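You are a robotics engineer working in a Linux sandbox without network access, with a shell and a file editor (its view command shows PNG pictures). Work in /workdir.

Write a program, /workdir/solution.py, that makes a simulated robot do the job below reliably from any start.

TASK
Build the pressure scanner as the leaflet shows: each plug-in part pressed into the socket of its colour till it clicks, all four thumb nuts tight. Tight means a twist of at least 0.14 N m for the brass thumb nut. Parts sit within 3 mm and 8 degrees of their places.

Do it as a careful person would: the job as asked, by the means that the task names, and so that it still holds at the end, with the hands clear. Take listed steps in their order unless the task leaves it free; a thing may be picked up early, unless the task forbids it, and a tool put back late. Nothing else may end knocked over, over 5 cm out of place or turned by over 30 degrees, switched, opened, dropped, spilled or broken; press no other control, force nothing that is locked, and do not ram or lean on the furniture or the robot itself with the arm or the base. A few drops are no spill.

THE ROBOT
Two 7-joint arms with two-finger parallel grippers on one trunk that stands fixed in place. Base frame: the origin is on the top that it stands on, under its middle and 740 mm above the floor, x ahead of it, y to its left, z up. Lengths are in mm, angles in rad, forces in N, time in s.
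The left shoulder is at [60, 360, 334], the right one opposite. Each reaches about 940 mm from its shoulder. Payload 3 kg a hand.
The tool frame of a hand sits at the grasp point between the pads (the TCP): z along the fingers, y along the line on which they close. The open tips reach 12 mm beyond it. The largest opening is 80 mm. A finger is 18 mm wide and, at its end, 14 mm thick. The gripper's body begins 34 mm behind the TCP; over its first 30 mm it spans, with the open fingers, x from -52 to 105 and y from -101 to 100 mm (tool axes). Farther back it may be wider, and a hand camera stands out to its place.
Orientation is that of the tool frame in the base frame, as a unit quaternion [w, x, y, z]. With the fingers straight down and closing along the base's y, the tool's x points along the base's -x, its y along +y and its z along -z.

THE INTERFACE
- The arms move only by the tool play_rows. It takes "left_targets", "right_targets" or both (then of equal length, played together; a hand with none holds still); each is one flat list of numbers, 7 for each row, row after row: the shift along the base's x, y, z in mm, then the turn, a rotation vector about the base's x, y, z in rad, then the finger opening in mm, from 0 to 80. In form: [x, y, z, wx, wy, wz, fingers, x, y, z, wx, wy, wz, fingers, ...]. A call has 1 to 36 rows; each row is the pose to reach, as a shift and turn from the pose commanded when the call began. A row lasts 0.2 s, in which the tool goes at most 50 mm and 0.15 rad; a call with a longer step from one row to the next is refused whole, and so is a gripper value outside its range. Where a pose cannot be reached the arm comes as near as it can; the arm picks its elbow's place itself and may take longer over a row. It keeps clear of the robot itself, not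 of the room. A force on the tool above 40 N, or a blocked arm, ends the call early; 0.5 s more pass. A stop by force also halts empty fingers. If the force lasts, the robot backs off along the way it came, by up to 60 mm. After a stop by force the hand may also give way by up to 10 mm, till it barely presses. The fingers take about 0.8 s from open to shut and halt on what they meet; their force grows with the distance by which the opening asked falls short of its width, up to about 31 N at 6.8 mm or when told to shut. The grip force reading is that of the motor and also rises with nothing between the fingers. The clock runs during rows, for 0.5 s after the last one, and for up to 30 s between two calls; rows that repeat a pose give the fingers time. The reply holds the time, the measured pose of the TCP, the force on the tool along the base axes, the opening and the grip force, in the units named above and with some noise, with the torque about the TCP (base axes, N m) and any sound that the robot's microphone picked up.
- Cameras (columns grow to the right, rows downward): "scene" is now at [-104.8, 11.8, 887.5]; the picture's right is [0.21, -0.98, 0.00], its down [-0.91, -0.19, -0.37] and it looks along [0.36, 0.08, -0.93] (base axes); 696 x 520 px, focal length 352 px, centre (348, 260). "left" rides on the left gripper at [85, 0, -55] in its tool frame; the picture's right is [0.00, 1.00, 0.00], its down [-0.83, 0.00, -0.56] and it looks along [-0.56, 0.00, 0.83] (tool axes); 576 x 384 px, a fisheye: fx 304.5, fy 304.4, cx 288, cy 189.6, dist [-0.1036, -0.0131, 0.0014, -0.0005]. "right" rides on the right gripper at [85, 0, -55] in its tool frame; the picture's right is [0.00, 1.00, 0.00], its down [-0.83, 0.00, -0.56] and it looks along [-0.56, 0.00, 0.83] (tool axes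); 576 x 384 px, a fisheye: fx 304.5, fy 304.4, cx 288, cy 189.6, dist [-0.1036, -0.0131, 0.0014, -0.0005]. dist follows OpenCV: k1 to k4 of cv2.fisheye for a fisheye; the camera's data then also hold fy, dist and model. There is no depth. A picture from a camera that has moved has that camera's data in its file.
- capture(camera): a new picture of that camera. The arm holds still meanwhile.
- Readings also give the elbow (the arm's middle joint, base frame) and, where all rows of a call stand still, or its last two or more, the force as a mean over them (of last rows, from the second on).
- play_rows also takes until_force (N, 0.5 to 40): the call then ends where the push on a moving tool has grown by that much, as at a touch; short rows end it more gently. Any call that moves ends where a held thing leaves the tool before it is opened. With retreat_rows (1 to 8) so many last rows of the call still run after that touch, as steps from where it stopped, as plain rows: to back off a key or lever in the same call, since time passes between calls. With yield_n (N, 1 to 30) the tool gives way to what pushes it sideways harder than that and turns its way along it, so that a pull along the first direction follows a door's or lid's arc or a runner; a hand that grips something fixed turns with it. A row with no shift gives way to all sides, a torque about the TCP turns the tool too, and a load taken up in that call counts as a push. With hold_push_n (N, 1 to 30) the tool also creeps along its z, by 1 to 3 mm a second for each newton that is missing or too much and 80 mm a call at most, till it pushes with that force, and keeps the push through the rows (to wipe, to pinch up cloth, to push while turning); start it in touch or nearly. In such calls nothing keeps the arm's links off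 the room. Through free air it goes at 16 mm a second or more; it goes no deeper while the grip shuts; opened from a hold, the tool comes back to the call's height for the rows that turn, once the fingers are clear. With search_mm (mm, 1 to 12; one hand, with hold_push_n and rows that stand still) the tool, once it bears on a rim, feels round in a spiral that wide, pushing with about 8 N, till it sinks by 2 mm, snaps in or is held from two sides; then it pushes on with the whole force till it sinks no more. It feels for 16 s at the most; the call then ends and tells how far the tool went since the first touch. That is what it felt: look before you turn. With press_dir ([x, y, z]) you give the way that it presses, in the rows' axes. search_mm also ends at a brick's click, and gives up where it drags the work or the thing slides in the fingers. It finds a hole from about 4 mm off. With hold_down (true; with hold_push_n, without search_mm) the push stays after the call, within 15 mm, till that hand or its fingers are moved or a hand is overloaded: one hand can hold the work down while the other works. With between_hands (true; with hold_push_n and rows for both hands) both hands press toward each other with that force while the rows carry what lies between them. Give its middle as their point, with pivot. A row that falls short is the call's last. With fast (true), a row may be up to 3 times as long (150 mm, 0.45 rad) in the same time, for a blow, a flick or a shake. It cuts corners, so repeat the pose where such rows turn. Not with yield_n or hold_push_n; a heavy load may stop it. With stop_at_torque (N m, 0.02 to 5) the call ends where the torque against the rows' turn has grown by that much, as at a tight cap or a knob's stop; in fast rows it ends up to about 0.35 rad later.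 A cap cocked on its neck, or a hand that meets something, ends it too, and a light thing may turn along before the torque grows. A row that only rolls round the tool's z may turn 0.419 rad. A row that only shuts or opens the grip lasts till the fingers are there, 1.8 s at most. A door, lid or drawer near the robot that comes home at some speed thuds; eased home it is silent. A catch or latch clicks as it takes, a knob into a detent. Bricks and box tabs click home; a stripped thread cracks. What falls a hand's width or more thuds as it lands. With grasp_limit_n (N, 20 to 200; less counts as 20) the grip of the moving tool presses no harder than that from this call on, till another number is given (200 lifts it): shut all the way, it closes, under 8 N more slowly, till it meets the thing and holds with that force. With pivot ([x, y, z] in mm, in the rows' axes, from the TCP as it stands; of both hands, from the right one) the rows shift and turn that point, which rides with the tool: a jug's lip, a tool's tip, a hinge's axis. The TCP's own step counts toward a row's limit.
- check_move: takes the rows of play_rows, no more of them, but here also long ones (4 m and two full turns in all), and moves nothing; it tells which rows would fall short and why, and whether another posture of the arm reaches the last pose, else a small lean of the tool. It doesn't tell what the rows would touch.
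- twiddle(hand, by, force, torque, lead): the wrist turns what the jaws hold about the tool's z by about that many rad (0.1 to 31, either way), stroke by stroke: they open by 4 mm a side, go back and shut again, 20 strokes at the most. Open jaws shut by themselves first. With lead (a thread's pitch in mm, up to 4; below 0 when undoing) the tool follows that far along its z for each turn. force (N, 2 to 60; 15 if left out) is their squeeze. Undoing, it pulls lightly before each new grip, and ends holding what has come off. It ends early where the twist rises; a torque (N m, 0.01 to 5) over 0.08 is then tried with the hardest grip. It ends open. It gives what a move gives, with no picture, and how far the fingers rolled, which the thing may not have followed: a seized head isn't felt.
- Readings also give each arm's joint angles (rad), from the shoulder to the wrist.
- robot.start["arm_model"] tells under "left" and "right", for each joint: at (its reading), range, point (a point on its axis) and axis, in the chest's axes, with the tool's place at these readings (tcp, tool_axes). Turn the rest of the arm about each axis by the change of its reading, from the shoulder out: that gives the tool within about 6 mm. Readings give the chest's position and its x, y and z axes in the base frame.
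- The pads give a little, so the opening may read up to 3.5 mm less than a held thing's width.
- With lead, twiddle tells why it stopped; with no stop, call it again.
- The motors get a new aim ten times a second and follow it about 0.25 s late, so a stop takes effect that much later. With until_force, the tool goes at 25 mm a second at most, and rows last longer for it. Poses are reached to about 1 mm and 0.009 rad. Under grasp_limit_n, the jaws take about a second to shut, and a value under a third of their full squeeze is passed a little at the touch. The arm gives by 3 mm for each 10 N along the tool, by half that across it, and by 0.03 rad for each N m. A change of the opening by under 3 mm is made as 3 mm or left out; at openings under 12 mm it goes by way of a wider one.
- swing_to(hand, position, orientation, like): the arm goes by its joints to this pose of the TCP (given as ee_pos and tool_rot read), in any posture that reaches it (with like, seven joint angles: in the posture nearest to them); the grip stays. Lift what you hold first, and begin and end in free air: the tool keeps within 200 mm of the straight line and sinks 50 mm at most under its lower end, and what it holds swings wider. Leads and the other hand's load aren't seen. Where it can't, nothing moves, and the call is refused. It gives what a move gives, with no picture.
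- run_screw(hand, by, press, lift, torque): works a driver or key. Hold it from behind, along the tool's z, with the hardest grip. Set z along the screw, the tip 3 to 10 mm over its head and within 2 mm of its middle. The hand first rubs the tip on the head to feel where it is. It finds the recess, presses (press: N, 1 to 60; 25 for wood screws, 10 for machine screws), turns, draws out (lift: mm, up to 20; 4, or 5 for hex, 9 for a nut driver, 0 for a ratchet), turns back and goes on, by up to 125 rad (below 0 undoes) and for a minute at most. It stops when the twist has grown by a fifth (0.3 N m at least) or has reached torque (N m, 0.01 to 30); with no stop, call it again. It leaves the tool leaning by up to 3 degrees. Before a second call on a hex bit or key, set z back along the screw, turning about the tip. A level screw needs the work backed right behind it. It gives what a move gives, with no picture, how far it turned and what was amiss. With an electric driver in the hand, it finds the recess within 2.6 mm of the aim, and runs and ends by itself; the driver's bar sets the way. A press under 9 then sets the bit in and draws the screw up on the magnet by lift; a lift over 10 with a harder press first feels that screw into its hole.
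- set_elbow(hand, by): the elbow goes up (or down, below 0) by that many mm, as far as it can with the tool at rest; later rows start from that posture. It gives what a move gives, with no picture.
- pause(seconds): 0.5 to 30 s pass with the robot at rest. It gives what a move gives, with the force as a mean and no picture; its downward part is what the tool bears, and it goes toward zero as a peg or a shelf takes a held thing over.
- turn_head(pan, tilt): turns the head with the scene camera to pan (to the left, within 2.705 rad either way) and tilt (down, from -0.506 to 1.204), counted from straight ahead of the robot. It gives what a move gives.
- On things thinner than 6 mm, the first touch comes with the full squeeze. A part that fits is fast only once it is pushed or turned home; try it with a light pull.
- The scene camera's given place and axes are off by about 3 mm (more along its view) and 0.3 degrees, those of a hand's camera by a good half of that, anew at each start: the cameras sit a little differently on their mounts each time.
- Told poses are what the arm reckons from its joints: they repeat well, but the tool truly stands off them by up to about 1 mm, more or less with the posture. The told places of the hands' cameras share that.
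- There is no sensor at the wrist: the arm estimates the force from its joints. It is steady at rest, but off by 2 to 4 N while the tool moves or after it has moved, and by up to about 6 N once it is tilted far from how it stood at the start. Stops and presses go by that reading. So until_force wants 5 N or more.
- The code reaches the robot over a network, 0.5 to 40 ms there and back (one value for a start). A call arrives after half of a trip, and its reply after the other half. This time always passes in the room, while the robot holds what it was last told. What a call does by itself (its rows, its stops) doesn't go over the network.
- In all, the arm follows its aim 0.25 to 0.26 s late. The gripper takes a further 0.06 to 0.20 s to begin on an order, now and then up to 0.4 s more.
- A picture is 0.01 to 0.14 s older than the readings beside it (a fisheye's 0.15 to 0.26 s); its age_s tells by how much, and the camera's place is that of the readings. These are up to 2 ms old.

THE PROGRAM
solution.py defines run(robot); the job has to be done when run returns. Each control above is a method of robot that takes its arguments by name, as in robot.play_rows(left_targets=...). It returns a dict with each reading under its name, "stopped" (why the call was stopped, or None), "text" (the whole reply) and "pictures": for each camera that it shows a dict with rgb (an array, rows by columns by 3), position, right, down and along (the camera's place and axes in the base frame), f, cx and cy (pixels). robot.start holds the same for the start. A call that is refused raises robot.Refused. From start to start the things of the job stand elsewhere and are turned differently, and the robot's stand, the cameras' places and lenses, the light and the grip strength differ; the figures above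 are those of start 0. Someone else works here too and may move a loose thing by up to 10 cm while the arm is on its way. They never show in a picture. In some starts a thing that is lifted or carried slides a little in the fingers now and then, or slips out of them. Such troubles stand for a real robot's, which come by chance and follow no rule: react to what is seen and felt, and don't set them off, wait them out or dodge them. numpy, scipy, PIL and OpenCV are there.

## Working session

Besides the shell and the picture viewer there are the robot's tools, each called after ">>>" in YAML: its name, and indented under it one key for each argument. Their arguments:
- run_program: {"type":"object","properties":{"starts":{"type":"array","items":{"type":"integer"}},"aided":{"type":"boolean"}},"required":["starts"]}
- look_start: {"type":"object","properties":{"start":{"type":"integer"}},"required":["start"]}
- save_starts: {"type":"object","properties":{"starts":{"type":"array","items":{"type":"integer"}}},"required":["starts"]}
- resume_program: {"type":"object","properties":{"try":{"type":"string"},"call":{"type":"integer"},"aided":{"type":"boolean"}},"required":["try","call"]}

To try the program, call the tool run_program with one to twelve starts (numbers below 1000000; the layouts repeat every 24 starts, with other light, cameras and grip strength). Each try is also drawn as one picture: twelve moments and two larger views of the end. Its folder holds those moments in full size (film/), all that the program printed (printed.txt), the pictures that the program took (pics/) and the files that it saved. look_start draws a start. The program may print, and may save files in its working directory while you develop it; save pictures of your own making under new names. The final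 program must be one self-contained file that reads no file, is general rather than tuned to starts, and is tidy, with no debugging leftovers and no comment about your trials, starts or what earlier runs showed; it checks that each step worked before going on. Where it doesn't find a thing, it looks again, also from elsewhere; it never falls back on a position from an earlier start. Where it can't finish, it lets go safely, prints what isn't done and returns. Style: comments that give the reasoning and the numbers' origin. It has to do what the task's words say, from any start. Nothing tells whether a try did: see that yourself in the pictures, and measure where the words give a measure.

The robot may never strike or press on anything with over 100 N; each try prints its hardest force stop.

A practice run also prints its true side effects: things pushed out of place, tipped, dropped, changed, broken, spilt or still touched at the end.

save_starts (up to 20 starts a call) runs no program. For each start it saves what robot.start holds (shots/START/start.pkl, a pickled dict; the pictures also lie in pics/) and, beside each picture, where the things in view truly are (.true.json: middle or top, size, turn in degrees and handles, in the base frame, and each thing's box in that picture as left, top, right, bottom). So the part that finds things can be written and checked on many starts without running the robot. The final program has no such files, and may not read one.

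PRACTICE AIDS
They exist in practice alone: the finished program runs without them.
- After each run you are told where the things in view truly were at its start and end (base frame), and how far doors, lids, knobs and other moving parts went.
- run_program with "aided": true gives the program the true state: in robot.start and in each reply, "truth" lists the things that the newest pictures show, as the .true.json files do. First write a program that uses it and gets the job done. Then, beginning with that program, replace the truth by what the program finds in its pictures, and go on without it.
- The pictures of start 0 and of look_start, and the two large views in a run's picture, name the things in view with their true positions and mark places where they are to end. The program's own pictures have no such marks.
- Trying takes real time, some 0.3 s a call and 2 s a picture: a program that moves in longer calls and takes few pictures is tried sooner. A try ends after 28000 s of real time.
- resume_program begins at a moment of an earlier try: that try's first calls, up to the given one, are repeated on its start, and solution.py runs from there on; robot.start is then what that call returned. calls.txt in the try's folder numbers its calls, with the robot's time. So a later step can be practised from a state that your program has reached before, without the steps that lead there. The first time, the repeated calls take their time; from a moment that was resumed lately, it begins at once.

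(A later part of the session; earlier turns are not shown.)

```bash
cd /workdir; cat src/50* src/60* src/70*
```

```text
# ----------------------------------------------------------------------------------- kinematics

# Link lengths as they follow from robot.start["arm_model"]: upper arm, offset of the elbow,
# forearm, offset of the wrist, and wrist to TCP.
UPPER_ARM, ELBOW_OFFSET, FOREARM, WRIST_OFFSET, HAND_LENGTH = 316, 82.5, 384, 88, 207
RELAXED = np.array([0, -0.2, 0, 2.2, 0, 1.1, -0.785])  # elbow up, tool down, last joint centred


def bead_row(link, start, end, radius, count):
    return [[link, *point, radius] for point in np.linspace(start, end, count)]


# The arm as balls (link, x, y, z, radius), measured in pictures of it. The links are
# 0 shoulder, 1 upper arm, 2 and 3 the two sides of the elbow, 4 forearm, 5 wrist, 6 hand.
BALLS = np.array(
    bead_row(0, (0, -75, 0), (0, -25, -120), 55, 3)
    + bead_row(1, (0, 75, 0), (0, 0, 150), 55, 4)
    + bead_row(2, (-82, 0, -100), (0, 56, 0), 55, 4)
    + bead_row(3, (0, -56, 0), (-82, 0, 110), 55, 4)
    + bead_row(4, (0, 0, -235), (0, 20, -195), 55, 2)
    + bead_row(4, (0, 65, -140), (0, 90, -60), 36, 3)
    + bead_row(4, (0, 78, 0), (0, 78, 0), 52, 1)
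    + bead_row(5, (0, 0, 0), (-50, 0, 0), 50, 2)
    + bead_row(5, (-88, 0, -40), (-88, 0, 70), 46, 4))


def hand_points(gap):
    """Points all over the hand's surface in the tool frame, closest together on the fingers."""
    body = grid([-19, 0, 19], spread(-101, 101, 12), [-35, -55, -78, -100])
    small_box = grid([-52, -40, -28], [-16, 0, 16], [-44, -62, -79])
    lens = [[x, y, z] for x, z in ((76, -62), (87, -54), (98, -47), (110, -66), (90, -81), (55, -78))
            for y in (-13, 0, 13)]
    handle = grid([-20, 20], [-100, -70, 70, 92], [-125, -145])
    tips = grid(spread(-9, 9, 3), gap / 2 + spread(0, 14, 3.5), [TIP, 4, -2, -8])
    roots = np.vstack([grid([-10, 0, 10], gap / 2 + np.array([out - 10, out]), [z])
                       for out, z in ((19, -15), (24, -22), (26, -30))])
    fingers = np.vstack([tips, roots])
    return np.vstack([fingers, fingers * [1, -1, 1], body, small_box, lens, handle])


TIP = 12  # the fingertips reach this far beyond the TCP


def body_distance(points, foot_scale=1.0):
    """Distance from the parts of the robot that never move: the mast and the arms' feet."""
    radial = np.hypot(points[..., 0], points[..., 1])
    drum = box_distance(np.stack([radial, points[..., 2]], -1), (-50, -50), (50, 80))
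    plate = box_distance(points, (-110, -29, 80), (64, 29, 102))
    upright = points + np.multiply.outer(0.13 * np.maximum(points[..., 2] - 100, 0), X)  # it leans back
    nearest = np.minimum(np.minimum(drum, plate), box_distance(upright, (-45, -18, 0), (10, 18, 1000)))
    aside = np.abs(points[..., 1]) - 360
    column = np.stack([np.hypot(points[..., 0] - 60, aside), points[..., 2]], -1)
    foot = np.stack([points[..., 0] - 60, aside, points[..., 2]], -1)
    for part in (box_distance(column, (-58, -50), (58, 260)),
                 box_distance(foot, (-105, -35, -50), (25, 35, 100)) - 40,
                 box_distance(foot, (-125, -62, -50), (42, 62, -12)) - 30):
        nearest = np.minimum(nearest, part * foot_scale)
    return nearest


class Chain:
    """Kinematics of one arm. Joint angles are as the robot reads them."""

    def __init__(self, model, chest):
        self.shoulder = np.add(model["point"][0], chest)
        self.low, self.high = np.array(model["range"]).T
        sense = np.sign(model["axis"][0][2])  # one arm counts its rolling joints the other way
        self.sense = np.array([sense, 1, sense, 1, sense, 1, sense])

    def links(self, joints):
        """Poses of the seven links, the last being the tool; for one posture or a stack."""
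        angles = np.moveaxis(joints * self.sense, -1, 0)
        steps = (self.shoulder, 0 * X, UPPER_ARM * Z, 0 * X, FOREARM * Z - ELBOW_OFFSET * X, 0 * X,
                 HAND_LENGTH * Z - WRIST_OFFSET * X)
        pose, poses = np.eye(4), []
        for index, (step, angle) in enumerate(zip(steps, angles)):
            pose = pose @ pose_of(step, rotation(np.multiply.outer(angle, Y if index % 2 else Z)))
            if index == 2:
                pose = pose @ pose_of(ELBOW_OFFSET * X)
            poses.append(pose)
        return np.stack(poses, -3)

    def postures(self, tools, rolls):
        """Inverse kinematics in closed form, for each tool pose and each angle of the last joint.

        Gives two postures (wrist bent either way) for each angle, NaN where there is none.
        """
        def dot(a, b):
            return (a * b).sum(-1, keepdims=True)

        tool_x, tool_y, tool_z, tcp = (tools[:, None, :3, k] for k in range(4))
        q7 = np.tile(rolls * self.sense[6], 2)[..., None]
        bend = np.repeat([1, -1], np.shape(rolls)[-1])[:, None]
        x6, y6 = np.sin(q7) * tool_y - np.cos(q7) * tool_x, np.sin(q7) * tool_x + np.cos(q7) * tool_y
        reach = tcp - HAND_LENGTH * tool_z - WRIST_OFFSET * x6 - self.shoulder
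        with np.errstate(invalid="ignore"):
            # The distance from shoulder to wrist fixes the elbow's angle.
            a = 2 * (FOREARM * UPPER_ARM - ELBOW_OFFSET ** 2)
            b = 2 * ELBOW_OFFSET * (FOREARM + UPPER_ARM)
            rest = dot(reach, reach) - UPPER_ARM ** 2 - FOREARM ** 2 - 2 * ELBOW_OFFSET ** 2
            q4 = math.atan2(b, a) + np.arccos(rest / math.hypot(a, b))
            # That fixes the forearm's angle to this line, and it is square to joint 6.
            along = UPPER_ARM * np.cos(q4) + ELBOW_OFFSET * np.sin(q4) + FOREARM
            across = ELBOW_OFFSET * (np.cos(q4) - 1) - UPPER_ARM * np.sin(q4)
            u, v = dot(reach, x6), dot(reach, tool_z)
            q6 = np.arctan2(u, v) - bend * np.arccos(along / np.hypot(u, v))
        fore = np.sin(q6) * x6 + np.cos(q6) * tool_z
        x4 = (reach - along * fore) / across
        y4 = np.cross(fore, x4)
        upper = np.cos(q4) * fore - np.sin(q4) * x4
        # Of the shoulder's two ways to point the upper arm, take the one that twists it less.
        y2 = unit(np.cross(Z, upper))
        y2 = y2 * np.where(dot(y2, y4) < 0, -1, 1)
        q1 = np.arctan2(-y2[..., :1], y2[..., 1:2])
        q2 = np.arctan2(dot(np.cross(Z, upper), y2), upper[..., 2:])
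        q3 = np.arctan2(dot(np.cross(y2, y4), upper), dot(y2, y4))
        q5 = np.arctan2(dot(np.cross(y4, y6), fore), dot(y4, y6))
        return np.concatenate(np.broadcast_arrays(q1, q2, q3, q4, q5, q6, q7), -1) * self.sense

    def balls(self, joints):
        """Middles of the arm's BALLS, for one posture or a stack."""
        links = self.links(joints)[..., BALLS[:, 0].astype(int), :, :]
        middles = BALLS[:, None, 1:4] * [1, self.sense[0], 1]  # the arms are mirror images
        return placed(links, middles)[..., 0, :]

    def strain(self, joints):
        """How awkward postures are: infinite near a joint's limit or with the wrist turned over."""
        margin = np.minimum(joints - self.low, self.high - joints)
        strain = np.square(joints - RELAXED) @ [0.1, 0.1, 0.6, 0, 0.5, 0, 0.02]
        # The elbow is all but straight at 0.5 rad, long before its limit.
        margin[..., 3] = np.minimum(margin[..., 3], joints[..., 3] - 0.55)
        strain = strain + 30 * np.square(np.maximum(0.35 - margin, 0)).sum(-1)
        usable = (margin.min(-1) > 0.15) & (np.abs(joints[..., 4]) < 1.7)
        return np.where(usable, strain, np.inf)

    def solve(self, tools, near=None):
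        """The best posture for each tool pose, and its strain; with near, close to that posture."""
        rolls = spread(self.low[6], self.high[6], 0.05)
        for _ in range(2):  # twice, as an upright upper arm twists a lot for a little roll
            options = self.postures(tools, rolls)
            strains = self.strain(options)
            ranks = strains + (0 if near is None else 3 * np.square(options - near[..., None, :]).sum(-1))
            best = np.arange(len(tools)), np.where(np.isnan(ranks), np.inf, ranks).argmin(1)
            rolls = options[best][:, 6:] + spread(-0.05, 0.05, 0.002)
        return np.nan_to_num(options[best]), strains[best]

# --------------------------------------------------------------------------------------- motion

OPEN = 80
TOUCH = 6  # just above the 2 to 4 N by which a moving arm misjudges its force
GIVE = (0.15, 0.15, 0.3)  # mm for each newton, with the fingers pointing down
DOWN = np.diag([-1.0, 1.0, -1.0])


class Setback(Exception):
    """A step did not work out; the caller looks again and retries."""


class Impasse(Exception):
    """The job cannot be finished."""


def hand_axes(yaw, pitch=0.0):
    """Fingers down, turned by yaw, then pitched about their closing line (camera going up)."""
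    return rotation(np.multiply.outer(yaw, Z)) @ DOWN @ rotation(np.multiply.outer(pitch, Y))


class Link:
    """The calls to the robot, with its newest readings and the sounds heard so far."""

    def __init__(self, robot):
        self.robot, self.readings, self.sounds = robot, robot.start, []

    def call(self, control, **arguments):
        self.readings = getattr(self.robot, control)(**arguments)
        if self.readings.get("heard"):
            self.sounds.append(str(self.readings["heard"]))
        return self.readings["stopped"]


class Arm:
    """One arm with its hand and camera. Its moves return why they were stopped, or None."""

    def __init__(self, link, side):
        self.link, self.side = link, side
        self.chain = Chain(link.readings["arm_model"][side], link.readings["chest position"])
        self.aim = self.tool  # the commanded pose, from which rows count
        self.opening = OPEN
        self.mount, self.table = np.eye(4), None  # what the first survey tells of its camera
        self.held = None  # the Grasp in which it holds a part

    def reading(self, name):
        return np.array(self.link.readings[f"{self.side}_{name}"], float)

    @property
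    def tool(self):
        axes = Rotation.from_quat(np.roll(self.reading("tool_rot"), -1)).as_matrix()
        return pose_of(self.reading("ee_pos"), axes)

    @property
    def joints(self):
        return self.reading("joint angles")

    @property
    def gap(self):
        return float(self.reading("finger_gap"))

    @property
    def load(self):
        """Points of the held part in the tool frame."""
        return placed(self.held.hold, self.held.kind.shape.points[::9]) if self.held else np.zeros((0, 3))

    def _play(self, shift, turn, count, **options):
        rows = np.linspace(0, 1, count + 1)[1:, None] * np.concatenate([shift, turn])
        targets = np.column_stack([rows, np.full(count, self.opening)]).ravel().tolist()
        stopped = self.link.call("play_rows", **{f"{self.side}_targets": targets}, **options)
        self.aim = nudged(self.aim, rows[-1])
        if stopped or distance(self.aim, self.tool) > 2:  # twice what the arm may miss a pose by
            self.aim = self.tool
        return stopped

    def move(self, goal, step=30, **options):
        """Goes straight to the pose, step mm a row."""
        shift, turn = goal[:3, 3] - self.aim[:3, 3], turn_between(self.aim, goal)
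        count = math.ceil(max(np.linalg.norm(shift) / step, np.linalg.norm(turn) / 0.12, 1))
        return self._play(shift, turn, min(count, 36), **options)

    def feel(self, goal, step=1.5, force=TOUCH):
        """Goes slowly toward the pose till it touches something; returns by how much it is short."""
        way = unit(goal[:3, 3] - self.aim[:3, 3])
        self.move(goal, step, until_force=force)
        return float((goal[:3, 3] - self.tool[:3, 3]) @ way)

    def search(self, force):
        """Feels round for a hole while pressing down, then takes off what is left of the push."""
        self.stay(5, hold_push_n=force, press_dir=[0, 0, -1], search_mm=4)
        if np.linalg.norm(self.reading("force")) > TOUCH:
            self._play(self.reading("force") * GIVE, np.zeros(3), 3)
            self.aim = self.tool

    def stay(self, rows=1, **options):
        return self._play(np.zeros(3), np.zeros(3), rows, **options)

    def roll(self, angle, step=0.4, **options):
        """Turns about the fingers' direction, clockwise as seen from the wrist."""
        return self._play(np.zeros(3), angle * self.aim[:3, 2], max(math.ceil(abs(angle) / step), 1), **options)

    def grip(self, opening):
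        self.opening = opening
        return self.stay()

    def swing(self, joints):
        """Goes straight in the joints; in halves or by rows where the robot refuses the whole."""
        goal = self.chain.links(joints)[-1]
        orientation = np.roll(Rotation.from_matrix(goal[:3, :3]).as_quat(), 1)
        try:
            stopped = self.link.call("swing_to", hand=self.side, position=goal[:3, 3].tolist(),
                                     orientation=orientation.tolist(), like=joints.tolist())
        except self.link.robot.Refused:
            if distance(goal, self.aim) > 80 or np.linalg.norm(turn_between(goal, self.aim)) > 1:
                return self.swing((self.joints + joints) / 2) or self.swing(joints)
            return self.move(goal, step=15) or (distance(goal, self.tool) > 5 and "it fell short") or None
        self.aim = self.tool if stopped else goal
        return stopped

    def look(self):
        time.sleep(0.5)  # the arm settles, and a fisheye's picture is up to 0.26 s old
        picture = self.link.robot.capture(camera=self.side)["pictures"][self.side]
        return View(picture, self.gap, self.mount, self.table)


# ---------------------------------------------------------------------------------------- space

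CLUTTER = 28  # no small part, rail or holder on the table is taller
# The robot keeps this far from its arms, and 18 to 34 mm from their feet, so that room round the
# feet counts for less.
BERTH, FOOT_SCALE = 15, 0.3
PARKED = np.array([-0.8, -0.6, 0, 2.3, 0, 1.44, -0.4])  # high up and turned outward


def ball_distance(points, middles, radii):
    squares = np.square(points).sum(-1)[..., None] + np.square(middles).sum(-1)[..., None, :]
    squares -= 2 * points @ np.swapaxes(middles, -1, -2)
    return (np.sqrt(np.abs(squares)) - radii).min(-1)


def tightness(room, least, ample):
    """A cost for having only so much room: nothing when ample, 4 at the least, infinite below."""
    return np.where(room < least, np.inf, 4 * np.square(np.maximum(ample - room, 0) / (ample - least)))


class Space:
    """Knows what stands in the way, and takes the arms around it while the other one is parked."""

    def __init__(self, arms):
        self.arms = arms
        self.things = {}  # name: (shape, pose) of the large things
        self.floor = CLUTTER  # travelling hands stay above this
        self.mishaps = []  # (arm, tool pose) that were tried in vain

    def other(self, arm):
        return self.arms[arm is self.arms[0]]

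    def things_but(self, name):
        return [thing for key, thing in self.things.items() if key != name]

    def distance(self, points, but=None):
        """How far points are from the large things."""
        nearest = np.full(points.shape[:-1], np.inf)
        for shape, pose in self.things_but(but):
            local = (points - pose[:3, 3]) @ pose[:3, :3]
            room = box_distance(local, *shape.bounds)
            close = room < 90  # farther off, the bounds tell enough
            room[close] = np.min([box_distance(local[close], *box) for box in shape.solids], 0)
            nearest = np.minimum(nearest, room)
        return nearest

    def arm_clearance(self, arm, joints, others=PARKED):
        """For each posture, the least room round the arm's links and between hand and robot."""
        balls, radii, inner_links = arm.chain.balls(joints), BALLS[:, 4], BALLS[:, 0] < 2
        hand = placed(arm.chain.links(joints)[:, -1], hand_points(OPEN / 2)[::-3])
        chain = self.other(arm).chain
        # A ball of 125 mm, 70 mm behind the TCP, holds the other hand with its camera.
        other = np.vstack([chain.balls(others), placed(chain.links(others)[-1], -70 * Z[None])]), np.append(radii, 125)
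        outer = balls[:, ~inner_links]
        rooms = [np.minimum(self.distance(outer), outer[..., 2] - CLUTTER) - radii[~inner_links],
                 body_distance(outer, 0.85) - radii[~inner_links],
                 body_distance(hand, FOOT_SCALE),
                 ball_distance(balls, *other) - radii - BERTH,
                 ball_distance(hand, *other) - BERTH,
                 ball_distance(hand, balls[:, inner_links], radii[inner_links]) - BERTH]
        return np.hstack(rooms).min(1)

    def clearance(self, arm, joints, others=PARKED):
        """For each posture in free air, the least room round arm, hand and load."""
        hand = placed(arm.chain.links(joints)[:, -1], np.vstack([hand_points(arm.gap), arm.load]))
        room = np.minimum(self.distance(hand), hand[..., 2] - self.floor).min(1)
        return np.minimum(room, self.arm_clearance(arm, joints, others))

    def reach(self, arm, tools):
        """A posture for each tool pose, and a cost for how awkward it is to get there."""
        joints, strain = arm.chain.solve(tools)
        cost = strain + tightness(self.arm_clearance(arm, joints), 4, 30)
        # Where the easiest posture is cramped, the elbow may swing aside.
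        cramped = np.flatnonzero(cost > strain + 0.5)
        others = arm.chain.postures(tools[cramped], joints[cramped, 6:] + [-0.8, -0.5, -0.25, 0.25, 0.5, 0.8])
        costs = arm.chain.strain(others)
        usable = costs < cost[cramped, None]
        costs[usable] += tightness(self.arm_clearance(arm, others[usable]), 4, 30)
        for index, postures, options in zip(cramped, others, costs):
            if options.min() < cost[index]:
                joints[index], cost[index] = postures[options.argmin()], options.min()
        cost += 0.2 * np.abs(joints - arm.joints).max(1) + self.is_parked(arm)
        for tried in (tool for who, tool in self.mishaps if who is arm):
            difference = (tools - tried)[:, :3] / [0.4, 0.4, 0.4, 30]
            cost += 6 * np.exp(-np.square(difference).sum((1, 2)))
        return joints, cost

    def route(self, arm, goal):
        """Postures to swing through: the shortest roomy way by some stops up in the air."""
        stops, others = [arm.joints, goal], self.other(arm).joints
        for end in stops[:2]:
            tools = shifted(arm.chain.links(end)[-1], grid([0, 120, -100], [0], [60, 170]))
            postures, strain = arm.chain.solve(tools, end)
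            stops += [*postures[np.isfinite(strain)], [end[0] + end[2], -0.1, 0, 2, 0, 1.24, end[6]]]
        stops += [[heading, -0.1, 0, 2, 0, 1.24, goal[6]] for heading in (0, 0.8)]  # drawn in, and high up
        stops = np.array(stops)
        rooms = self.clearance(arm, stops[:2], others)

        def narrowness(a, b):
            leg = np.linspace(stops[a], stops[b], math.ceil(np.abs(stops[b] - stops[a]).max() / 0.04) + 2)
            # Where a leg starts or ends in a narrow place, it only must not get narrower.
            ample = min([25] + [rooms[end] for end in (a, b) if end < 2])
            return float(tightness(self.clearance(arm, leg, others).min(), min(8, ample - 3), ample))

        # A* search, which judges a leg's narrowness only when its turn comes.
        queue, reached = [(0, 0, True, [0])], set()
        while queue:
            outlook, cost, judged, way = heapq.heappop(queue)
            if way[-1] in reached or cost == np.inf:
                continue
            if not judged:
                extra = narrowness(*way[-2:])
                heapq.heappush(queue, (outlook + extra, cost + extra, True, way))
            elif way[-1] == 1:
                return stops[way[1:]]
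            else:
                reached.add(way[-1])
                for index, stop in enumerate(stops):
                    onward = cost + np.abs(stop - stops[way[-1]]).max() + 0.3 * (index != 1)
                    heapq.heappush(queue, (onward + np.abs(stop - goal).max(), onward, False, [*way, index]))
        raise Setback("there is no free way for the arm")

    def travel(self, arm, goal):
        if goal is not PARKED:
            self.park(self.other(arm))
        try:
            for joints in self.route(arm, goal):
                if arm.swing(joints):
                    raise Setback("the arm was stopped on its way")
        except Setback:
            self.mishaps.append((arm, arm.chain.links(goal)[-1]))
            raise

    def is_parked(self, arm):
        return np.abs(arm.joints - PARKED).max() < 0.3

    def park(self, arm):
        if not self.is_parked(arm):
            self.travel(arm, PARKED)

    def go_to_best(self, arms, tools, costs=0.0):
        """Takes one of the arms to the best of the tool poses in free air; returns which to which."""
        options = []
        for arm in arms:
            joints, effort = self.reach(arm, tools)
            total = costs + effort + tightness(self.clearance(arm, joints), 6, 25)
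            options.append((total.min(), arm, total.argmin(), joints[total.argmin()]))
        cost, arm, index, joints = min(options, key=lambda option: option[0])
        if not np.isfinite(cost):
            raise Setback("there is no room for the hand")
        self.travel(arm, joints)
        return arm, index
```

```bash
cd /workdir; cat src/75* src/80*
```

```text
# ------------------------------------------------------------------------------- looking around

# From 410 mm up, above the leaflet, these views overlap on all of the table that the arms reach.
SURVEY = {"right": [(170, -520), (430, -420), (430, -120), (170, -170)],
          "left": [(400, 400), (430, 130), (170, 170)]}
PLUMB = 0.6  # the hand's pitch at which its camera looks straight down
STRAY = 130  # a part may have been moved by 10 cm, or have tumbled about as far


class Lookout:
    """Finds things with the hand cameras."""

    def __init__(self, space):
        self.space = space
        self.overview = []  # the views of the last survey
        self.work = BASE  # the base with all that is built on it
        self.loose_boards = [SENSOR_BOARD, LOGGER_BOARD]
        self.hint = None  # where the wanted part was last seen or let go
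        self.emptied = []  # where parts were taken from since the survey
        self.duds = []  # (name, place) where such a part was sought in vain

    def look_at(self, target, reach, pitches, arms=None, yaws=circle(16), away_from=None):
        """A view of the target from that far off, best with the first of the hand's pitches."""
        yaw, pitch, stretch = grid(yaws, pitches, [1, 1.4]).T
        axes = hand_axes(yaw, pitch)
        eyes = target - reach * stretch[:, None] * (axes @ CAMERA[:3, 2])
        costs = 2 * np.abs(pitch - pitches[0]) + 6 * (stretch - 1)
        if away_from is not None:
            costs += 30 * np.maximum(unit(eyes - target) @ unit(away_from - target) - 0.83, 0)
        sight = np.linspace(target, eyes, 12)[4:]
        costs[np.minimum(self.space.distance(sight), body_distance(sight)).min(0) < 10] = np.inf
        tools = pose_of(eyes - axes @ CAMERA[:3, 3], axes)
        return self.space.go_to_best(arms or self.space.arms, tools, costs)[0].look()

    def first_survey(self):
        """The same as survey, while the leaflet's place and the cameras' quirks are unknown."""
        self.space.floor = 275  # the leaflet is 265 high
        for arm in self.space.arms:
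            arm.move(shifted(arm.aim, max(340 - arm.aim[2, 3], 0) * Z))
            arm.move(shifted(arm.aim, min(540 - arm.aim[0, 3], 0) * X))  # away from the wall
        self.survey()
        self.space.floor = CLUTTER

    def survey(self, offset=np.zeros(3)):
        """Looks over the whole table and places the large things."""
        overview = []
        for arm in self.space.arms:
            views = [self.look_at([x, y, 0] + offset, 410, [PLUMB], [arm], [-0.3, 0, 0.3]) for x, y in SURVEY[arm.side]]
            if arm.table is None:
                arm.mount, arm.table = find_mount(views), table_tone(views)
                for view in views:
                    view.pose, view.table = view.told @ arm.mount, arm.table
            overview += views
        self.overview, self.emptied = overview, []
        leaflet = find_leaflet(overview)
        self.space.things["leaflet"] = LEAFLET, leaflet
        for kind in [self.work, *self.loose_boards]:
            self.place_large(kind, overview, (0, -500), (650, 500))
        if BASE.name not in self.space.things:
            raise Setback("the base is not to be seen")
        # A wall runs behind the leaflet. To the left lies another kit with a leaflet of its own.
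        wall, left = leaflet[0, 3] + 210, self.base_pose[1, 3] + 450
        room = Shape(2000).block((wall + 500, 0), (1000, 4000), 0, 2000, None)
        room.block((700, left + 500), (1000, 1000), 0, 60, None).block((900, left + 600), (1000, 1000), 0, 270, None)
        self.space.things["room"] = room, np.eye(4)

    @property
    def base_pose(self):
        return self.space.things[BASE.name][1]

    def place_large(self, kind, views, low, high):
        """Seeks the base or a board between two corners and notes its pose; tells if it did."""
        places, clearness = spots(kind, views, self.space.things_but(kind.name), low, high, [12, 40])
        for place in places[np.argsort(-clearness)[:3]]:
            match = locate(kind, sorted(views, key=lambda view: np.linalg.norm(view.eye - place))[:3], place)
            if match.quality > kind.least:
                self.space.things[kind.name] = kind.shape, match.pose
                return True
        return False

    def candidates(self, kind, views, low, high, heights, near=None):
        """Spots of the kind, the likeliest first."""
        places, clearness = spots(kind, views, self.space.things_but(kind.name), low, high, heights)
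        for name, dud in self.duds:
            clearness -= 0.25 * (name == kind.name) * (np.linalg.norm((places - dud)[:, :2], axis=1) < 12)
        if near is not None:
            clearness -= np.minimum(np.linalg.norm((places - near)[:, :2], axis=1) / 100, 0.3)
        return list(places[np.argsort(-clearness)])

    def inspect(self, kind, spot):
        """Looks closely, from two sides, for a part at or near a spot; returns its Match or None."""
        reach = 230 if kind.large else 185
        # A part on the work does not stand out against its like there, so it is sought right at the spot.
        on_work = [spot] * bool(self.space.distance(spot[None], kind.name)[0] < 15 and spot is self.hint)
        for _ in range(2):
            aim, above = spot, self.look_at(spot, reach, [PLUMB, 0.3, 0.9, 0])
            around = on_work + self.candidates(kind, [above], spot - STRAY, spot + STRAY, [spot[2]], spot)
            if not around:
                self.duds.append((kind.name, aim))
                return None
            spot = around[0]
            if np.linalg.norm(spot - aim) < 40:
                break
            self.duds.append((kind.name, aim))
        views = [above, self.look_at(spot, reach - 20, [0, 0.3, PLUMB, 0.9], away_from=above.eye)]
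        span = 4 * kind.patch
        for place in on_work + self.candidates(kind, views, spot - span, spot + span, spread(6, 72, 6), spot)[:2]:
            match = locate(kind, views, place)
            core = placed(match.pose, np.add([kind.pinch], (4.5, 0, -3)))  # inside it, clear of any bore
            if match.quality > kind.least and self.space.distance(core, kind.name)[0] > 0.5:
                return match
        self.duds.append((kind.name, spot))
        return None

    def find(self, kind):
        """The Match of a loose part of this kind. Surveys the table anew, from elsewhere, if need be."""
        for effort in range(4):
            if effort:
                self.survey(40 * rotation(2.1 * effort * Z)[1])
            # The kit's parts lie nearer to its base than the other kit does, unless they strayed.
            middle, spare = self.base_pose[1, 3], 60 * effort
            corners = (-120, middle - 600 - spare), (650, middle + 420 + spare)
            places = [place for place in self.candidates(kind, self.overview, *corners, [12, 20, 45][:2 + effort])
                      if all(np.linalg.norm((place - gone)[:2]) > 12 for gone in self.emptied)]
            if self.hint is not None:
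                places.insert(0, self.hint)
            for place in places[:3 + effort]:
                match, self.hint = self.inspect(kind, place), None
                if match:
                    self.hint = centre_of(kind, match.pose)
                    return match
        raise Impasse(f"no {kind.name} is to be found")


# ------------------------------------------------------------------------------------- grasping

PINCH = 6  # the pads bear best this far beyond the TCP
RISE = 50  # the hand hovers this far above a grasp, which lifts a part over the CLUTTER
# Near the table the hand pitches only so far, before its camera or its other side touches.
LOWEST_PITCH, HIGHEST_PITCH = -0.56, 0.86
PITCHES = (0, 0.22, -0.22, 0.45, -0.4, 0.65, LOWEST_PITCH, HIGHEST_PITCH)
ROCKING = 0.2  # a part let go this far from upright rocks onto its foot; it topples from 0.38 on
DETOUR = 6  # the cost of having to lay a part down and grip it again


class Grasp(typing.NamedTuple):
    kind: Kind
    hold: np.ndarray  # the part's pose in the tool frame
    width: float
    opening: float
    pitch: float  # the hand's pitch for laying the part down, as nearly upright as may be
    square: bool  # whether the part can be fitted as it is held
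    cost: float


def grasps(kind, pose):
    """All ways to grip a part at this pose, the plainest first, without regard to what is near."""
    upright = pose[2, 2] > 0.9
    sides = [(hand_axes(heading), kind.widths[int(abs(math.cos(heading)) > 0.5)], kind.pinch)
             for heading in circle(kind.turns if kind.round and upright else 4)]
    if not upright:  # it may also be taken by its ends, though only to move it
        sides += [(rotation(turn * math.pi / 2 * X), kind.shape.bounds[1, 2], kind.shape.middle) for turn in (-1, 1)]
    body = min(kind.shape.solids, key=lambda box: box_distance(kind.pinch - 2 * Z, *box))
    top = placed(pose, grid(*body.T))[:, 2].max()
    spares = [5] if kind.large else [8, 5]  # a finger just fits between a board's chip and its sockets
    found = []
    for axes, width, pinch in sides:
        heights = (pose[:3, :3] @ axes)[2]
        if not width or abs(heights[1]) > 0.75:
            continue
        by_ends = abs(axes[2, 1]) > 0.5
        for lean in PITCHES:
            pitch = lean if upright else math.remainder(lean + math.atan2(-heights[0], -heights[2]), 2 * math.pi)
            # Laid down, it is so many quarter turns from upright; the fewer the better.
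            quarters = [round(pitch / (math.pi / 2))]
            if not by_ends:
                quarters += [k for k in (-1, 0, 1)
                             if LOWEST_PITCH - ROCKING < pitch - k * math.pi / 2 < HIGHEST_PITCH + ROCKING]
            left = min(quarters, key=abs)
            laying = np.clip(pitch - left * math.pi / 2, LOWEST_PITCH, HIGHEST_PITCH)
            square = upright and lean == 0
            cost = 2 * abs(lean) + DETOUR * (0 if square else 2.2 if by_ends else 1 + abs(left))
            tool = pose @ pose_of(pinch, axes @ rotation(pitch * Y)) @ pose_of(-PINCH * Z)
            lowest = placed(tool, hand_points(width + 8))[:, 2].min()
            for rise, slide, spare in grid([0, 3, 6, 10], [0, -4, 4], spares):
                lift = rise + max(1.5 - lowest, 0)
                if not rise or (top - lowest - lift >= 4.4 and not kind.large):  # the pads must overlap it
                    moved = shifted(tool, lift * Z + slide * unit(np.cross(tool[:3, 1], Z)))
                    found.append(Grasp(kind, inverse(moved) @ pose, width, width + spare, laying, square,
                                       cost + 0.3 * rise + 0.3 * abs(slide) + 0.2 * (8 - spare)))
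    return sorted(found, key=lambda grasp: grasp.cost)


class Clutter:
    """Tells from pictures where a hand would meet the small things on the table.

    What is seen against the bare table is free air, and so is what lies above the foam or a rail
    against which it is seen. Things of known shape are left out: they are avoided by that shape.
    """

    UNSEEN = 1e4

    def __init__(self, views, things):
        self.views, self.ceilings = views, []
        for view in views:
            shades = view.shades
            ceiling = np.select([shades["table"] > 0.5, shades["pink"] > 0.3, shades["black"] > 0.1],
                                [0, 12.5, 14.5], CLUTTER).astype(np.float32)
            ceiling = cv2.morphologyEx(ceiling, cv2.MORPH_OPEN, np.ones((3, 3)))  # rims mix two shades
            ceiling = np.dstack([ceiling, cv2.dilate(ceiling, np.ones((7, 7)))])
            for shape, pose in things:
                paint(ceiling, view, pose, shape.solids, (self.UNSEEN, self.UNSEEN))
            ceiling[view.open < 1] = self.UNSEEN
            self.ceilings.append(ceiling)

    def cost(self, hands):
        """For each set of points: a high cost for those in something, a low one for those close by."""
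        low = hands[..., 2] < CLUTTER
        ceiling = np.min([sample(ceiling, view.project(hands[low]).round())
                          for view, ceiling in zip(self.views, self.ceilings)], 0)
        depth = np.zeros(low.shape + (2,))
        depth[low] = np.clip((ceiling - hands[low][:, 2:]) / 4, 0, 1) * (ceiling < self.UNSEEN)
        return np.sqrt(depth.sum(1)) @ [2.5, 0.4]


def hands_at(tools, openings):
    closed, per_mm = hand_points(0), hand_points(1) - hand_points(0)
    return placed(tools, closed + np.multiply.outer(openings, per_mm))


def fittings(space, grasp, seat):
    """The tool poses that put a part held like this on its seat, with a cost for lack of room."""
    tools = seat @ level_pose(0 * Z, circle(grasp.kind.turns)) @ inverse(grasp.hold)
    hands = hands_at(tools, grasp.width + 5)
    around = space.distance(hands, BASE.name).min(1)
    return tools, tightness(space.distance(hands).min(1), 0, 6) / 2 + tightness(around, 3, 25)


def choose_grasp(space, kind, match, seat):
    """The best Grasp for a part, with the arm for it and that arm's posture above the part."""
    options = grasps(kind, match.pose)
    clutter = Clutter(match.views, [(kind.shape, match.pose), *space.things_but("room")])

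    @functools.lru_cache(maxsize=None)
    def fitting_cost(arm, heading):
        hold = inverse(pose_of(kind.pinch + PINCH * Z, hand_axes(heading)))
        width = kind.widths[int(abs(math.cos(heading)) > 0.5)]
        tools, costs = fittings(space, options[0]._replace(hold=hold, width=width), seat)
        return (costs + space.reach(arm, tools)[1]).min()

    best = (np.inf,)
    for start in range(0, len(options), 100):
        batch = options[start:start + 100]
        if batch[0].cost + 1 > best[0]:
            break
        tools = match.pose @ inverse(np.array([grasp.hold for grasp in batch]))
        hands = hands_at(tools, np.array([grasp.opening for grasp in batch]))
        costs = np.array([grasp.cost for grasp in batch]) + clutter.cost(hands)
        # The fingers may come close to things; the rest of the hand is known less well.
        room = space.distance(hands, kind.name) * np.where(hand_points(0)[:, 2] > -10, 3, 1)
        costs += tightness(room.min(1), 2, 15)
        for arm in space.arms:
            joints, effort = space.reach(arm, above(tools, RISE))
            total = costs + np.maximum(effort, space.reach(arm, tools)[1])
            for index in np.flatnonzero(total < best[0]):
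                grasp, cost = batch[index], total[index]
                if grasp.square:
                    onward = fitting_cost(arm, 0 if kind.round else round(yaw_of(grasp.hold) + math.pi, 2)) / 2
                    grasp, cost = grasp._replace(square=onward < np.inf), cost + min(onward, DETOUR + 1)
                if cost < best[0]:
                    best = cost, grasp, arm, joints[index]
    if best[0] == np.inf:
        raise Setback(f"no hand can get at the {kind.name}")
    return best[1:]


def above(tools, height):
    """Tool poses raised as steeply as may be without moving the pads sideways."""
    closing = tools[..., :3, 1]
    return shifted(tools, height * unit(Z - closing[..., 2:] * closing))


def layings(lookout, arm):
    """Tool poses that lay the held part on a clear piece of the table, and their costs."""
    grasp, views = arm.held, lookout.overview
    xs, ys = np.arange(0, 640, 5), np.arange(-800, 600, 5)
    bare = plan_view(views, [view.shades["table"] for view in views], xs, ys, 5) > 0.6
    room = 5 * cv2.distanceTransform(np.pad(bare, 1).astype(np.uint8), cv2.DIST_L2, 5)[1:-1:5, 1:-1:5].ravel()
    places = grid(xs[::5], ys[::5], [0])
    room = np.minimum(room, lookout.space.distance(places)) - np.abs(grasp.kind.shape.bounds[:, :2]).max()
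    outward = places - arm.chain.shoulder * [1, 1, 0]
    # The arm is at its handiest some 420 mm from its shoulder.
    costs = tightness(room, 10, 70) + np.square((np.linalg.norm(outward, axis=1) - 420) / 120)
    costs += tightness(np.minimum(body_distance(places + 60 * Z), lookout.space.distance(places + 90 * Z)), 30, 130)
    costs += np.linalg.norm(places - arm.tool[:3, 3], axis=1) / 400
    chosen, swivel = np.repeat(np.argsort(costs)[:20], 12), np.tile(circle(12), 20)
    axes = hand_axes(np.arctan2(outward[chosen, 1], outward[chosen, 0]) + swivel, grasp.pitch)
    tools = on_table(grasp.kind, pose_of(places[chosen], axes @ grasp.hold[:3, :3])) @ inverse(grasp.hold)
    # If it stays lying, its head should point toward the arm, which has to lean that way to take it.
    away = 1 + (tools[:, :3, :3] @ grasp.hold[:3, 2] * unit(outward[chosen])).sum(1)
    hands = hands_at(tools, grasp.width + 12)
    lift = np.maximum(1.5 - hands[..., 2:].min(1), 0) * Z
    return shifted(tools, lift), costs[chosen] + 3 * away + Clutter(views, []).cost(hands + lift[:, None])
```

```bash
cd /workdir; cat src/35* src/40*
```

```text
# ------------------------------------------------------------------------------------- matching

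EDGE_NOISE = 0.7  # pixels; more than the scatter, since neighbouring samples err alike
VIEW_SLACK = 0.7  # the arm reckons its place differently by about this much in another posture
NARROW, WIDE = (4, 2.5, 1.5, 1.5), (7, 4, 2.5, 1.5, 1.5)  # pixels searched, round by round
RANDOM = np.random.default_rng(0)


def settle(shape, views, arrange, spreads, spans):
    """Fits the shape's edges to those in the pictures by robust Gauss-Newton steps.

    arrange(values) gives the shape's pose for each view; the values start at zero and are
    expected to stay within their spreads. Each span is one round of matching, that many pixels
    wide. Returns the values and the share of the edges that were found.
    """
    values = np.zeros(len(spreads))
    prior = np.diag(1 / np.square(spreads))
    nudges = np.diag(np.asarray(spreads) * 1e-3)
    for span in spans:
        outlines = [view.outline(shape, pose) for view, pose in zip(views, arrange(values))]
        weights = np.concatenate([outline[3] for outline in outlines])
        if weights.sum() < 8:
            return values, 0.0
        found = [view.find_edges(*outline[1:3], span) for view, outline in zip(views, outlines)]
        offsets, sure = map(np.concatenate, zip(*found))
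        jacobian = np.column_stack([
            np.concatenate([((view.project(placed(pose, points)) - pixels) * normals).sum(1)
                            for view, pose, (points, pixels, normals, _)
                            in zip(views, arrange(values + nudge), outlines)]) / nudge.sum()
            for nudge in nudges])
        step = np.zeros_like(values)
        for _ in range(4):
            trust = weights * sure / (1 + ((offsets - jacobian @ step) / (0.4 * span)) ** 2) ** 2
            weighted = jacobian.T * trust / EDGE_NOISE ** 2
            step = np.linalg.solve(weighted @ jacobian + prior, weighted @ offsets - prior @ values)
        values = values + step
        share = float(np.average(sure * np.exp(-(offsets - jacobian @ step) ** 2), weights=weights))
    return values, share


def agreement(shape, poses, views):
    """For each pose: the area in sight that has the right shade less the rest, and all of it."""
    points = placed(poses, shape.faces[:, :3])
    upward = poses[:, 2, :3] @ shape.faces[:, 3:6].T > 0.55
    shades = np.where(upward, shape.faces[:, 8], shape.faces[:, 9])
    telling = shades != list(SHADES).index("mirror")
    score = total = 0
    for view in views:
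        sight = np.einsum("nij,ni->nj", poses[:, :3, :3], view.eye - poses[:, :3, 3]) - shape.middle
        areas = np.array([shape.areas_seen(k) for k in (sight @ DIRECTIONS.T).argmax(1)]) * telling
        seen = areas > 0
        pixels = np.clip(view.project(points[seen]), 0, np.array(view.open.shape[::-1]) - 1)
        owner = np.nonzero(seen)[0]
        total = total + np.bincount(owner, areas[seen] * sample(view.open, pixels), len(poses))
        pixels[:, 1] += len(view.open) * shades[seen]
        score = score + np.bincount(owner, areas[seen] * sample(view.votes, pixels), len(poses))
    return score, total


def climb(shape, poses, views, spreads, axes=np.eye(3)):
    """Improves each pose's agreement by random steps, which shrink as the worse poses drop out."""
    for count, scale in ((60, 1), (30, 1), (20, 0.7), (12, 0.5), (10, 0.4), (8, 0.3), (6, 0.2)):
        steps = RANDOM.normal(size=(len(poses), np.clip(400 // len(poses), 4, 80), 6)) * spreads * scale
        steps[:, 0] = 0
        tries = nudged(poses[:, None], steps, shape.middle, axes)
        scores = agreement(shape, tries.reshape(-1, 4, 4), views)[0].reshape(len(poses), -1)
        poses = tries[np.arange(len(poses)), scores.argmax(1)][np.argsort(-scores.max(1))[:count]]
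    return poses


class Match:
    """A shape fitted to pictures by its edges, and how well edges and colours bear it out.

    The pose is the one seen in the last view; the spreads tell how far from the guess it may be.
    """

    def __init__(self, shape, guess, views, spreads, axes=np.eye(3), spans=NARROW):
        def arrange(values):
            pose = nudged(guess, values[:6], shape.middle, axes)
            return [shifted(pose, slack) for slack in values[6:].reshape(-1, 3)] + [pose]

        values, self.edges = settle(shape, views, arrange, [*spreads] + [VIEW_SLACK] * 3 * (len(views) - 1), spans)
        poses = arrange(values)
        score, total = sum(np.ravel(agreement(shape, pose[None], [view])) for pose, view in zip(poses, views))
        self.pose, self.views = poses[-1], views
        self.colours = score / max(total, 20)  # a few square millimetres in sight prove nothing
        self.quality = self.edges * max(self.colours, 0)
        # Where the thing is known to be about there, colours count less: glare and shade spoil them.
        self.fit = self.edges * (1 + self.colours) / 2


def best_of(matches):
    return max(matches, key=lambda match: match.quality)


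def closest_of(matches):
    return max(matches, key=lambda match: match.fit)


# -------------------------------------------------------------------------------------- finding

# How far a fit may stray from its guess: shifts along, then turns about x, y and z.
FREE = (2, 2, 2, 0.12, 0.12, 0.12)
LEVEL = (2, 2, 2, 0.003, 0.003, 0.12)
ON_TABLE = (2, 2, 0.06, 0.002, 0.002, 0.12)
# Upright, on either side, on its head, and leaning on something.
LIES = rotation(np.array([0 * X, X, Y, 2 * X, X / 2, Y / 2]) * math.pi / 2)


def squared_up(kind, pose):
    """Of the poses in which a round part looks the same, the one with z upward and y level."""
    if not kind.round:
        return pose
    up = pose[:3, 2] * math.copysign(1, pose[2, 2])
    across = unit(np.cross(Z, up) if up[2] < 0.995 else np.cross(up, X))
    axes = np.column_stack([np.cross(across, up), across, up])
    return pose_of(centre_of(kind, pose) - axes @ kind.shape.middle, axes)


def centre_of(kind, pose):
    return placed(pose, kind.shape.middle[None])[..., 0, :]


def levelled(kind, pose):
    """The pose tipped till the nearest of its axes is plumb."""
    axis = np.abs(pose[2, :3]).argmax()
    up = pose[:3, axis] * np.sign(pose[2, axis])
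    turn = unit(np.cross(up, Z)) * math.acos(min(up[2], 1))
    return nudged(pose, np.array([0, 0, 0, *turn]), kind.shape.middle)


def on_table(kind, poses):
    return shifted(poses, -placed(poses, kind.shape.points)[..., 2:].min(-2) * Z)


def rest_fit(kind, guesses, views):
    """Fits a part at rest: leaning on something, level on something, or level on the table."""
    match = best_of(Match(kind.shape, guess, views, FREE) for guess in guesses)
    leaning = squared_up(kind, match.pose)
    level = levelled(kind, leaning)
    lean = np.linalg.norm(turn_between(leaning, level)) * kind.patch
    height = level[2, 3] - on_table(kind, level)[2, 3]
    if height < 3.5:  # the lowest rail is 6 high
        sight = sum(unit(view.eye - level[:3, 3]) for view in views)  # along it the fit is least sure
        plain = Match(kind.shape, shifted(level, -height * sight / sight[2]), views, ON_TABLE)
    else:
        plain = Match(kind.shape, level, views, LEVEL)
    # A free fit always gains a little by following noise, so it has to be clearly better.
    if lean < 1.3 or height < -1 or match.quality < 1.15 * plain.quality:
        match = plain
    match.pose = squared_up(kind, match.pose)
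    return match


def locate(kind, views, spot):
    """The best match for a part of this kind whose patch was seen at the spot."""
    lies = LIES[:1] if kind.large else LIES
    axes = (rotation(np.outer(circle(144 // len(lies)), Z))[:, None] @ lies).reshape(-1, 3, 3)
    raised = pose_of(spot - 5 * Z - axes @ kind.shape.middle, axes)
    guesses = np.concatenate([raised, on_table(kind, raised)])
    if kind.large:
        guesses = climb(kind.shape, guesses, views, (8, 8, 5, 0.1, 0.1, 0.1))
    return rest_fit(kind, climb(kind.shape, guesses, views, np.multiply(FREE, [1] * 3 + [9 / kind.patch] * 3)), views)


def paint(picture, view, pose, boxes, value):
    """Paints over boxes, with 2 mm to spare, in a picture that belongs to the view."""
    for box in boxes:
        pixels = view.project(placed(pose, grid(*np.linspace(box[0] - 2, box[1] + 2, 5).T)))
        cv2.fillConvexPoly(picture, cv2.convexHull(pixels.round().astype(np.int32)), value)


def unexplained(view, shade, things):
    """The view's picture of a shade, without what known things (shape, pose) have of it."""
    picture = view.shades[shade].copy()
    for shape, pose in things:
        having = (shape.faces[:, 8:] == list(SHADES).index(shade)).any(1)
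        boxes = shape.solids if shape is LEAFLET else shape.solids[np.unique(shape.faces[having, 6]).astype(int)]
        paint(picture, view, pose, boxes, 0)
    return picture


def plan_view(views, pictures, xs, ys, height):
    """The pictures laid onto a level plane; those that look straight down on a place count most."""
    points, sums = grid(xs, ys, [height]), 0
    for view, picture in zip(views, pictures):
        weight = unit(view.eye - points)[:, 2:] ** 6
        sums = sums + weight * sample(np.dstack([picture * view.open, view.open]), view.project(points))
    return (sums[:, 0] / (sums[:, 1] + 1e-3)).reshape(len(xs), -1)


def spots(kind, views, things, low, high, heights):
    """Places between the corners low and high where the kind's patch stands out, and how clearly."""
    cell = kind.patch / 3
    xs, ys = (np.arange(low[k], high[k], cell) for k in (0, 1))
    radius = np.hypot(*np.mgrid[-6:7, -6:7]) / 3
    inside, around = radius <= 1, (radius > 1.3) & (radius <= 2)
    kernel = inside / inside.sum() - around / around.sum()
    pictures = [unexplained(view, kind.shade, things) for view in views]
    layers = np.array([cv2.filter2D(plan_view(views, pictures, xs, ys, z), -1, kernel) for z in heights])
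    response = layers.max(0)
    i, j = np.nonzero((response > 0.3) & (response == cv2.dilate(response, np.ones((9, 9)))))
    places = np.column_stack([xs[i], ys[j], np.take(heights, layers.argmax(0)[i, j])])
    free = body_distance(places) > 0
    return places[free], response[i, j][free]


# The leaflet leans back at 60 degrees on its stand. Its frame lies in the middle of its lower
# edge with x up the sheet; the block takes in the stand behind it.
LEAFLET = Shape(100).block((153, 0), (306, 424), -170, 0, None)
LEAFLET_LEAN = pose_of(axes=rotation(-math.pi / 3 * Y))


def find_leaflet(views):
    """The leaflet's pose, from where the table shows beside its lower edge and its sides."""
    foot = pose_of(500 * X)
    # Search all that lies ahead, pin down the lower edge, slide along it, and polish.
    for step, counts in ((16, (12, 18, 4)), (4, (5, 0, 4)), (4, (1, 60, 1)), (1.5, (3, 3, 3))):
        tries = grid(*(np.arange(-n, n + 1) for n in counts)) * step
        feet, scores = foot @ level_pose(tries * [1, 1, 0], tries[:, 2] / 250), 0
        for outward in (-1, 1):
            off = outward * (0.6 * step + 1)
            rim = np.vstack([grid([-off], spread(-190, 190, 40), [0]),
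                             grid(spread(20, 140, 40), [-210 - off, 210 + off], [0])])
            for view in views:
                bare = (2 * view.shades["table"] - 1) * view.open
                scores = scores + outward * sample(bare, view.project(placed(feet @ LEAFLET_LEAN, rim))).sum(1)
        foot = feet[scores.argmax()]
    return foot @ LEAFLET_LEAN
```

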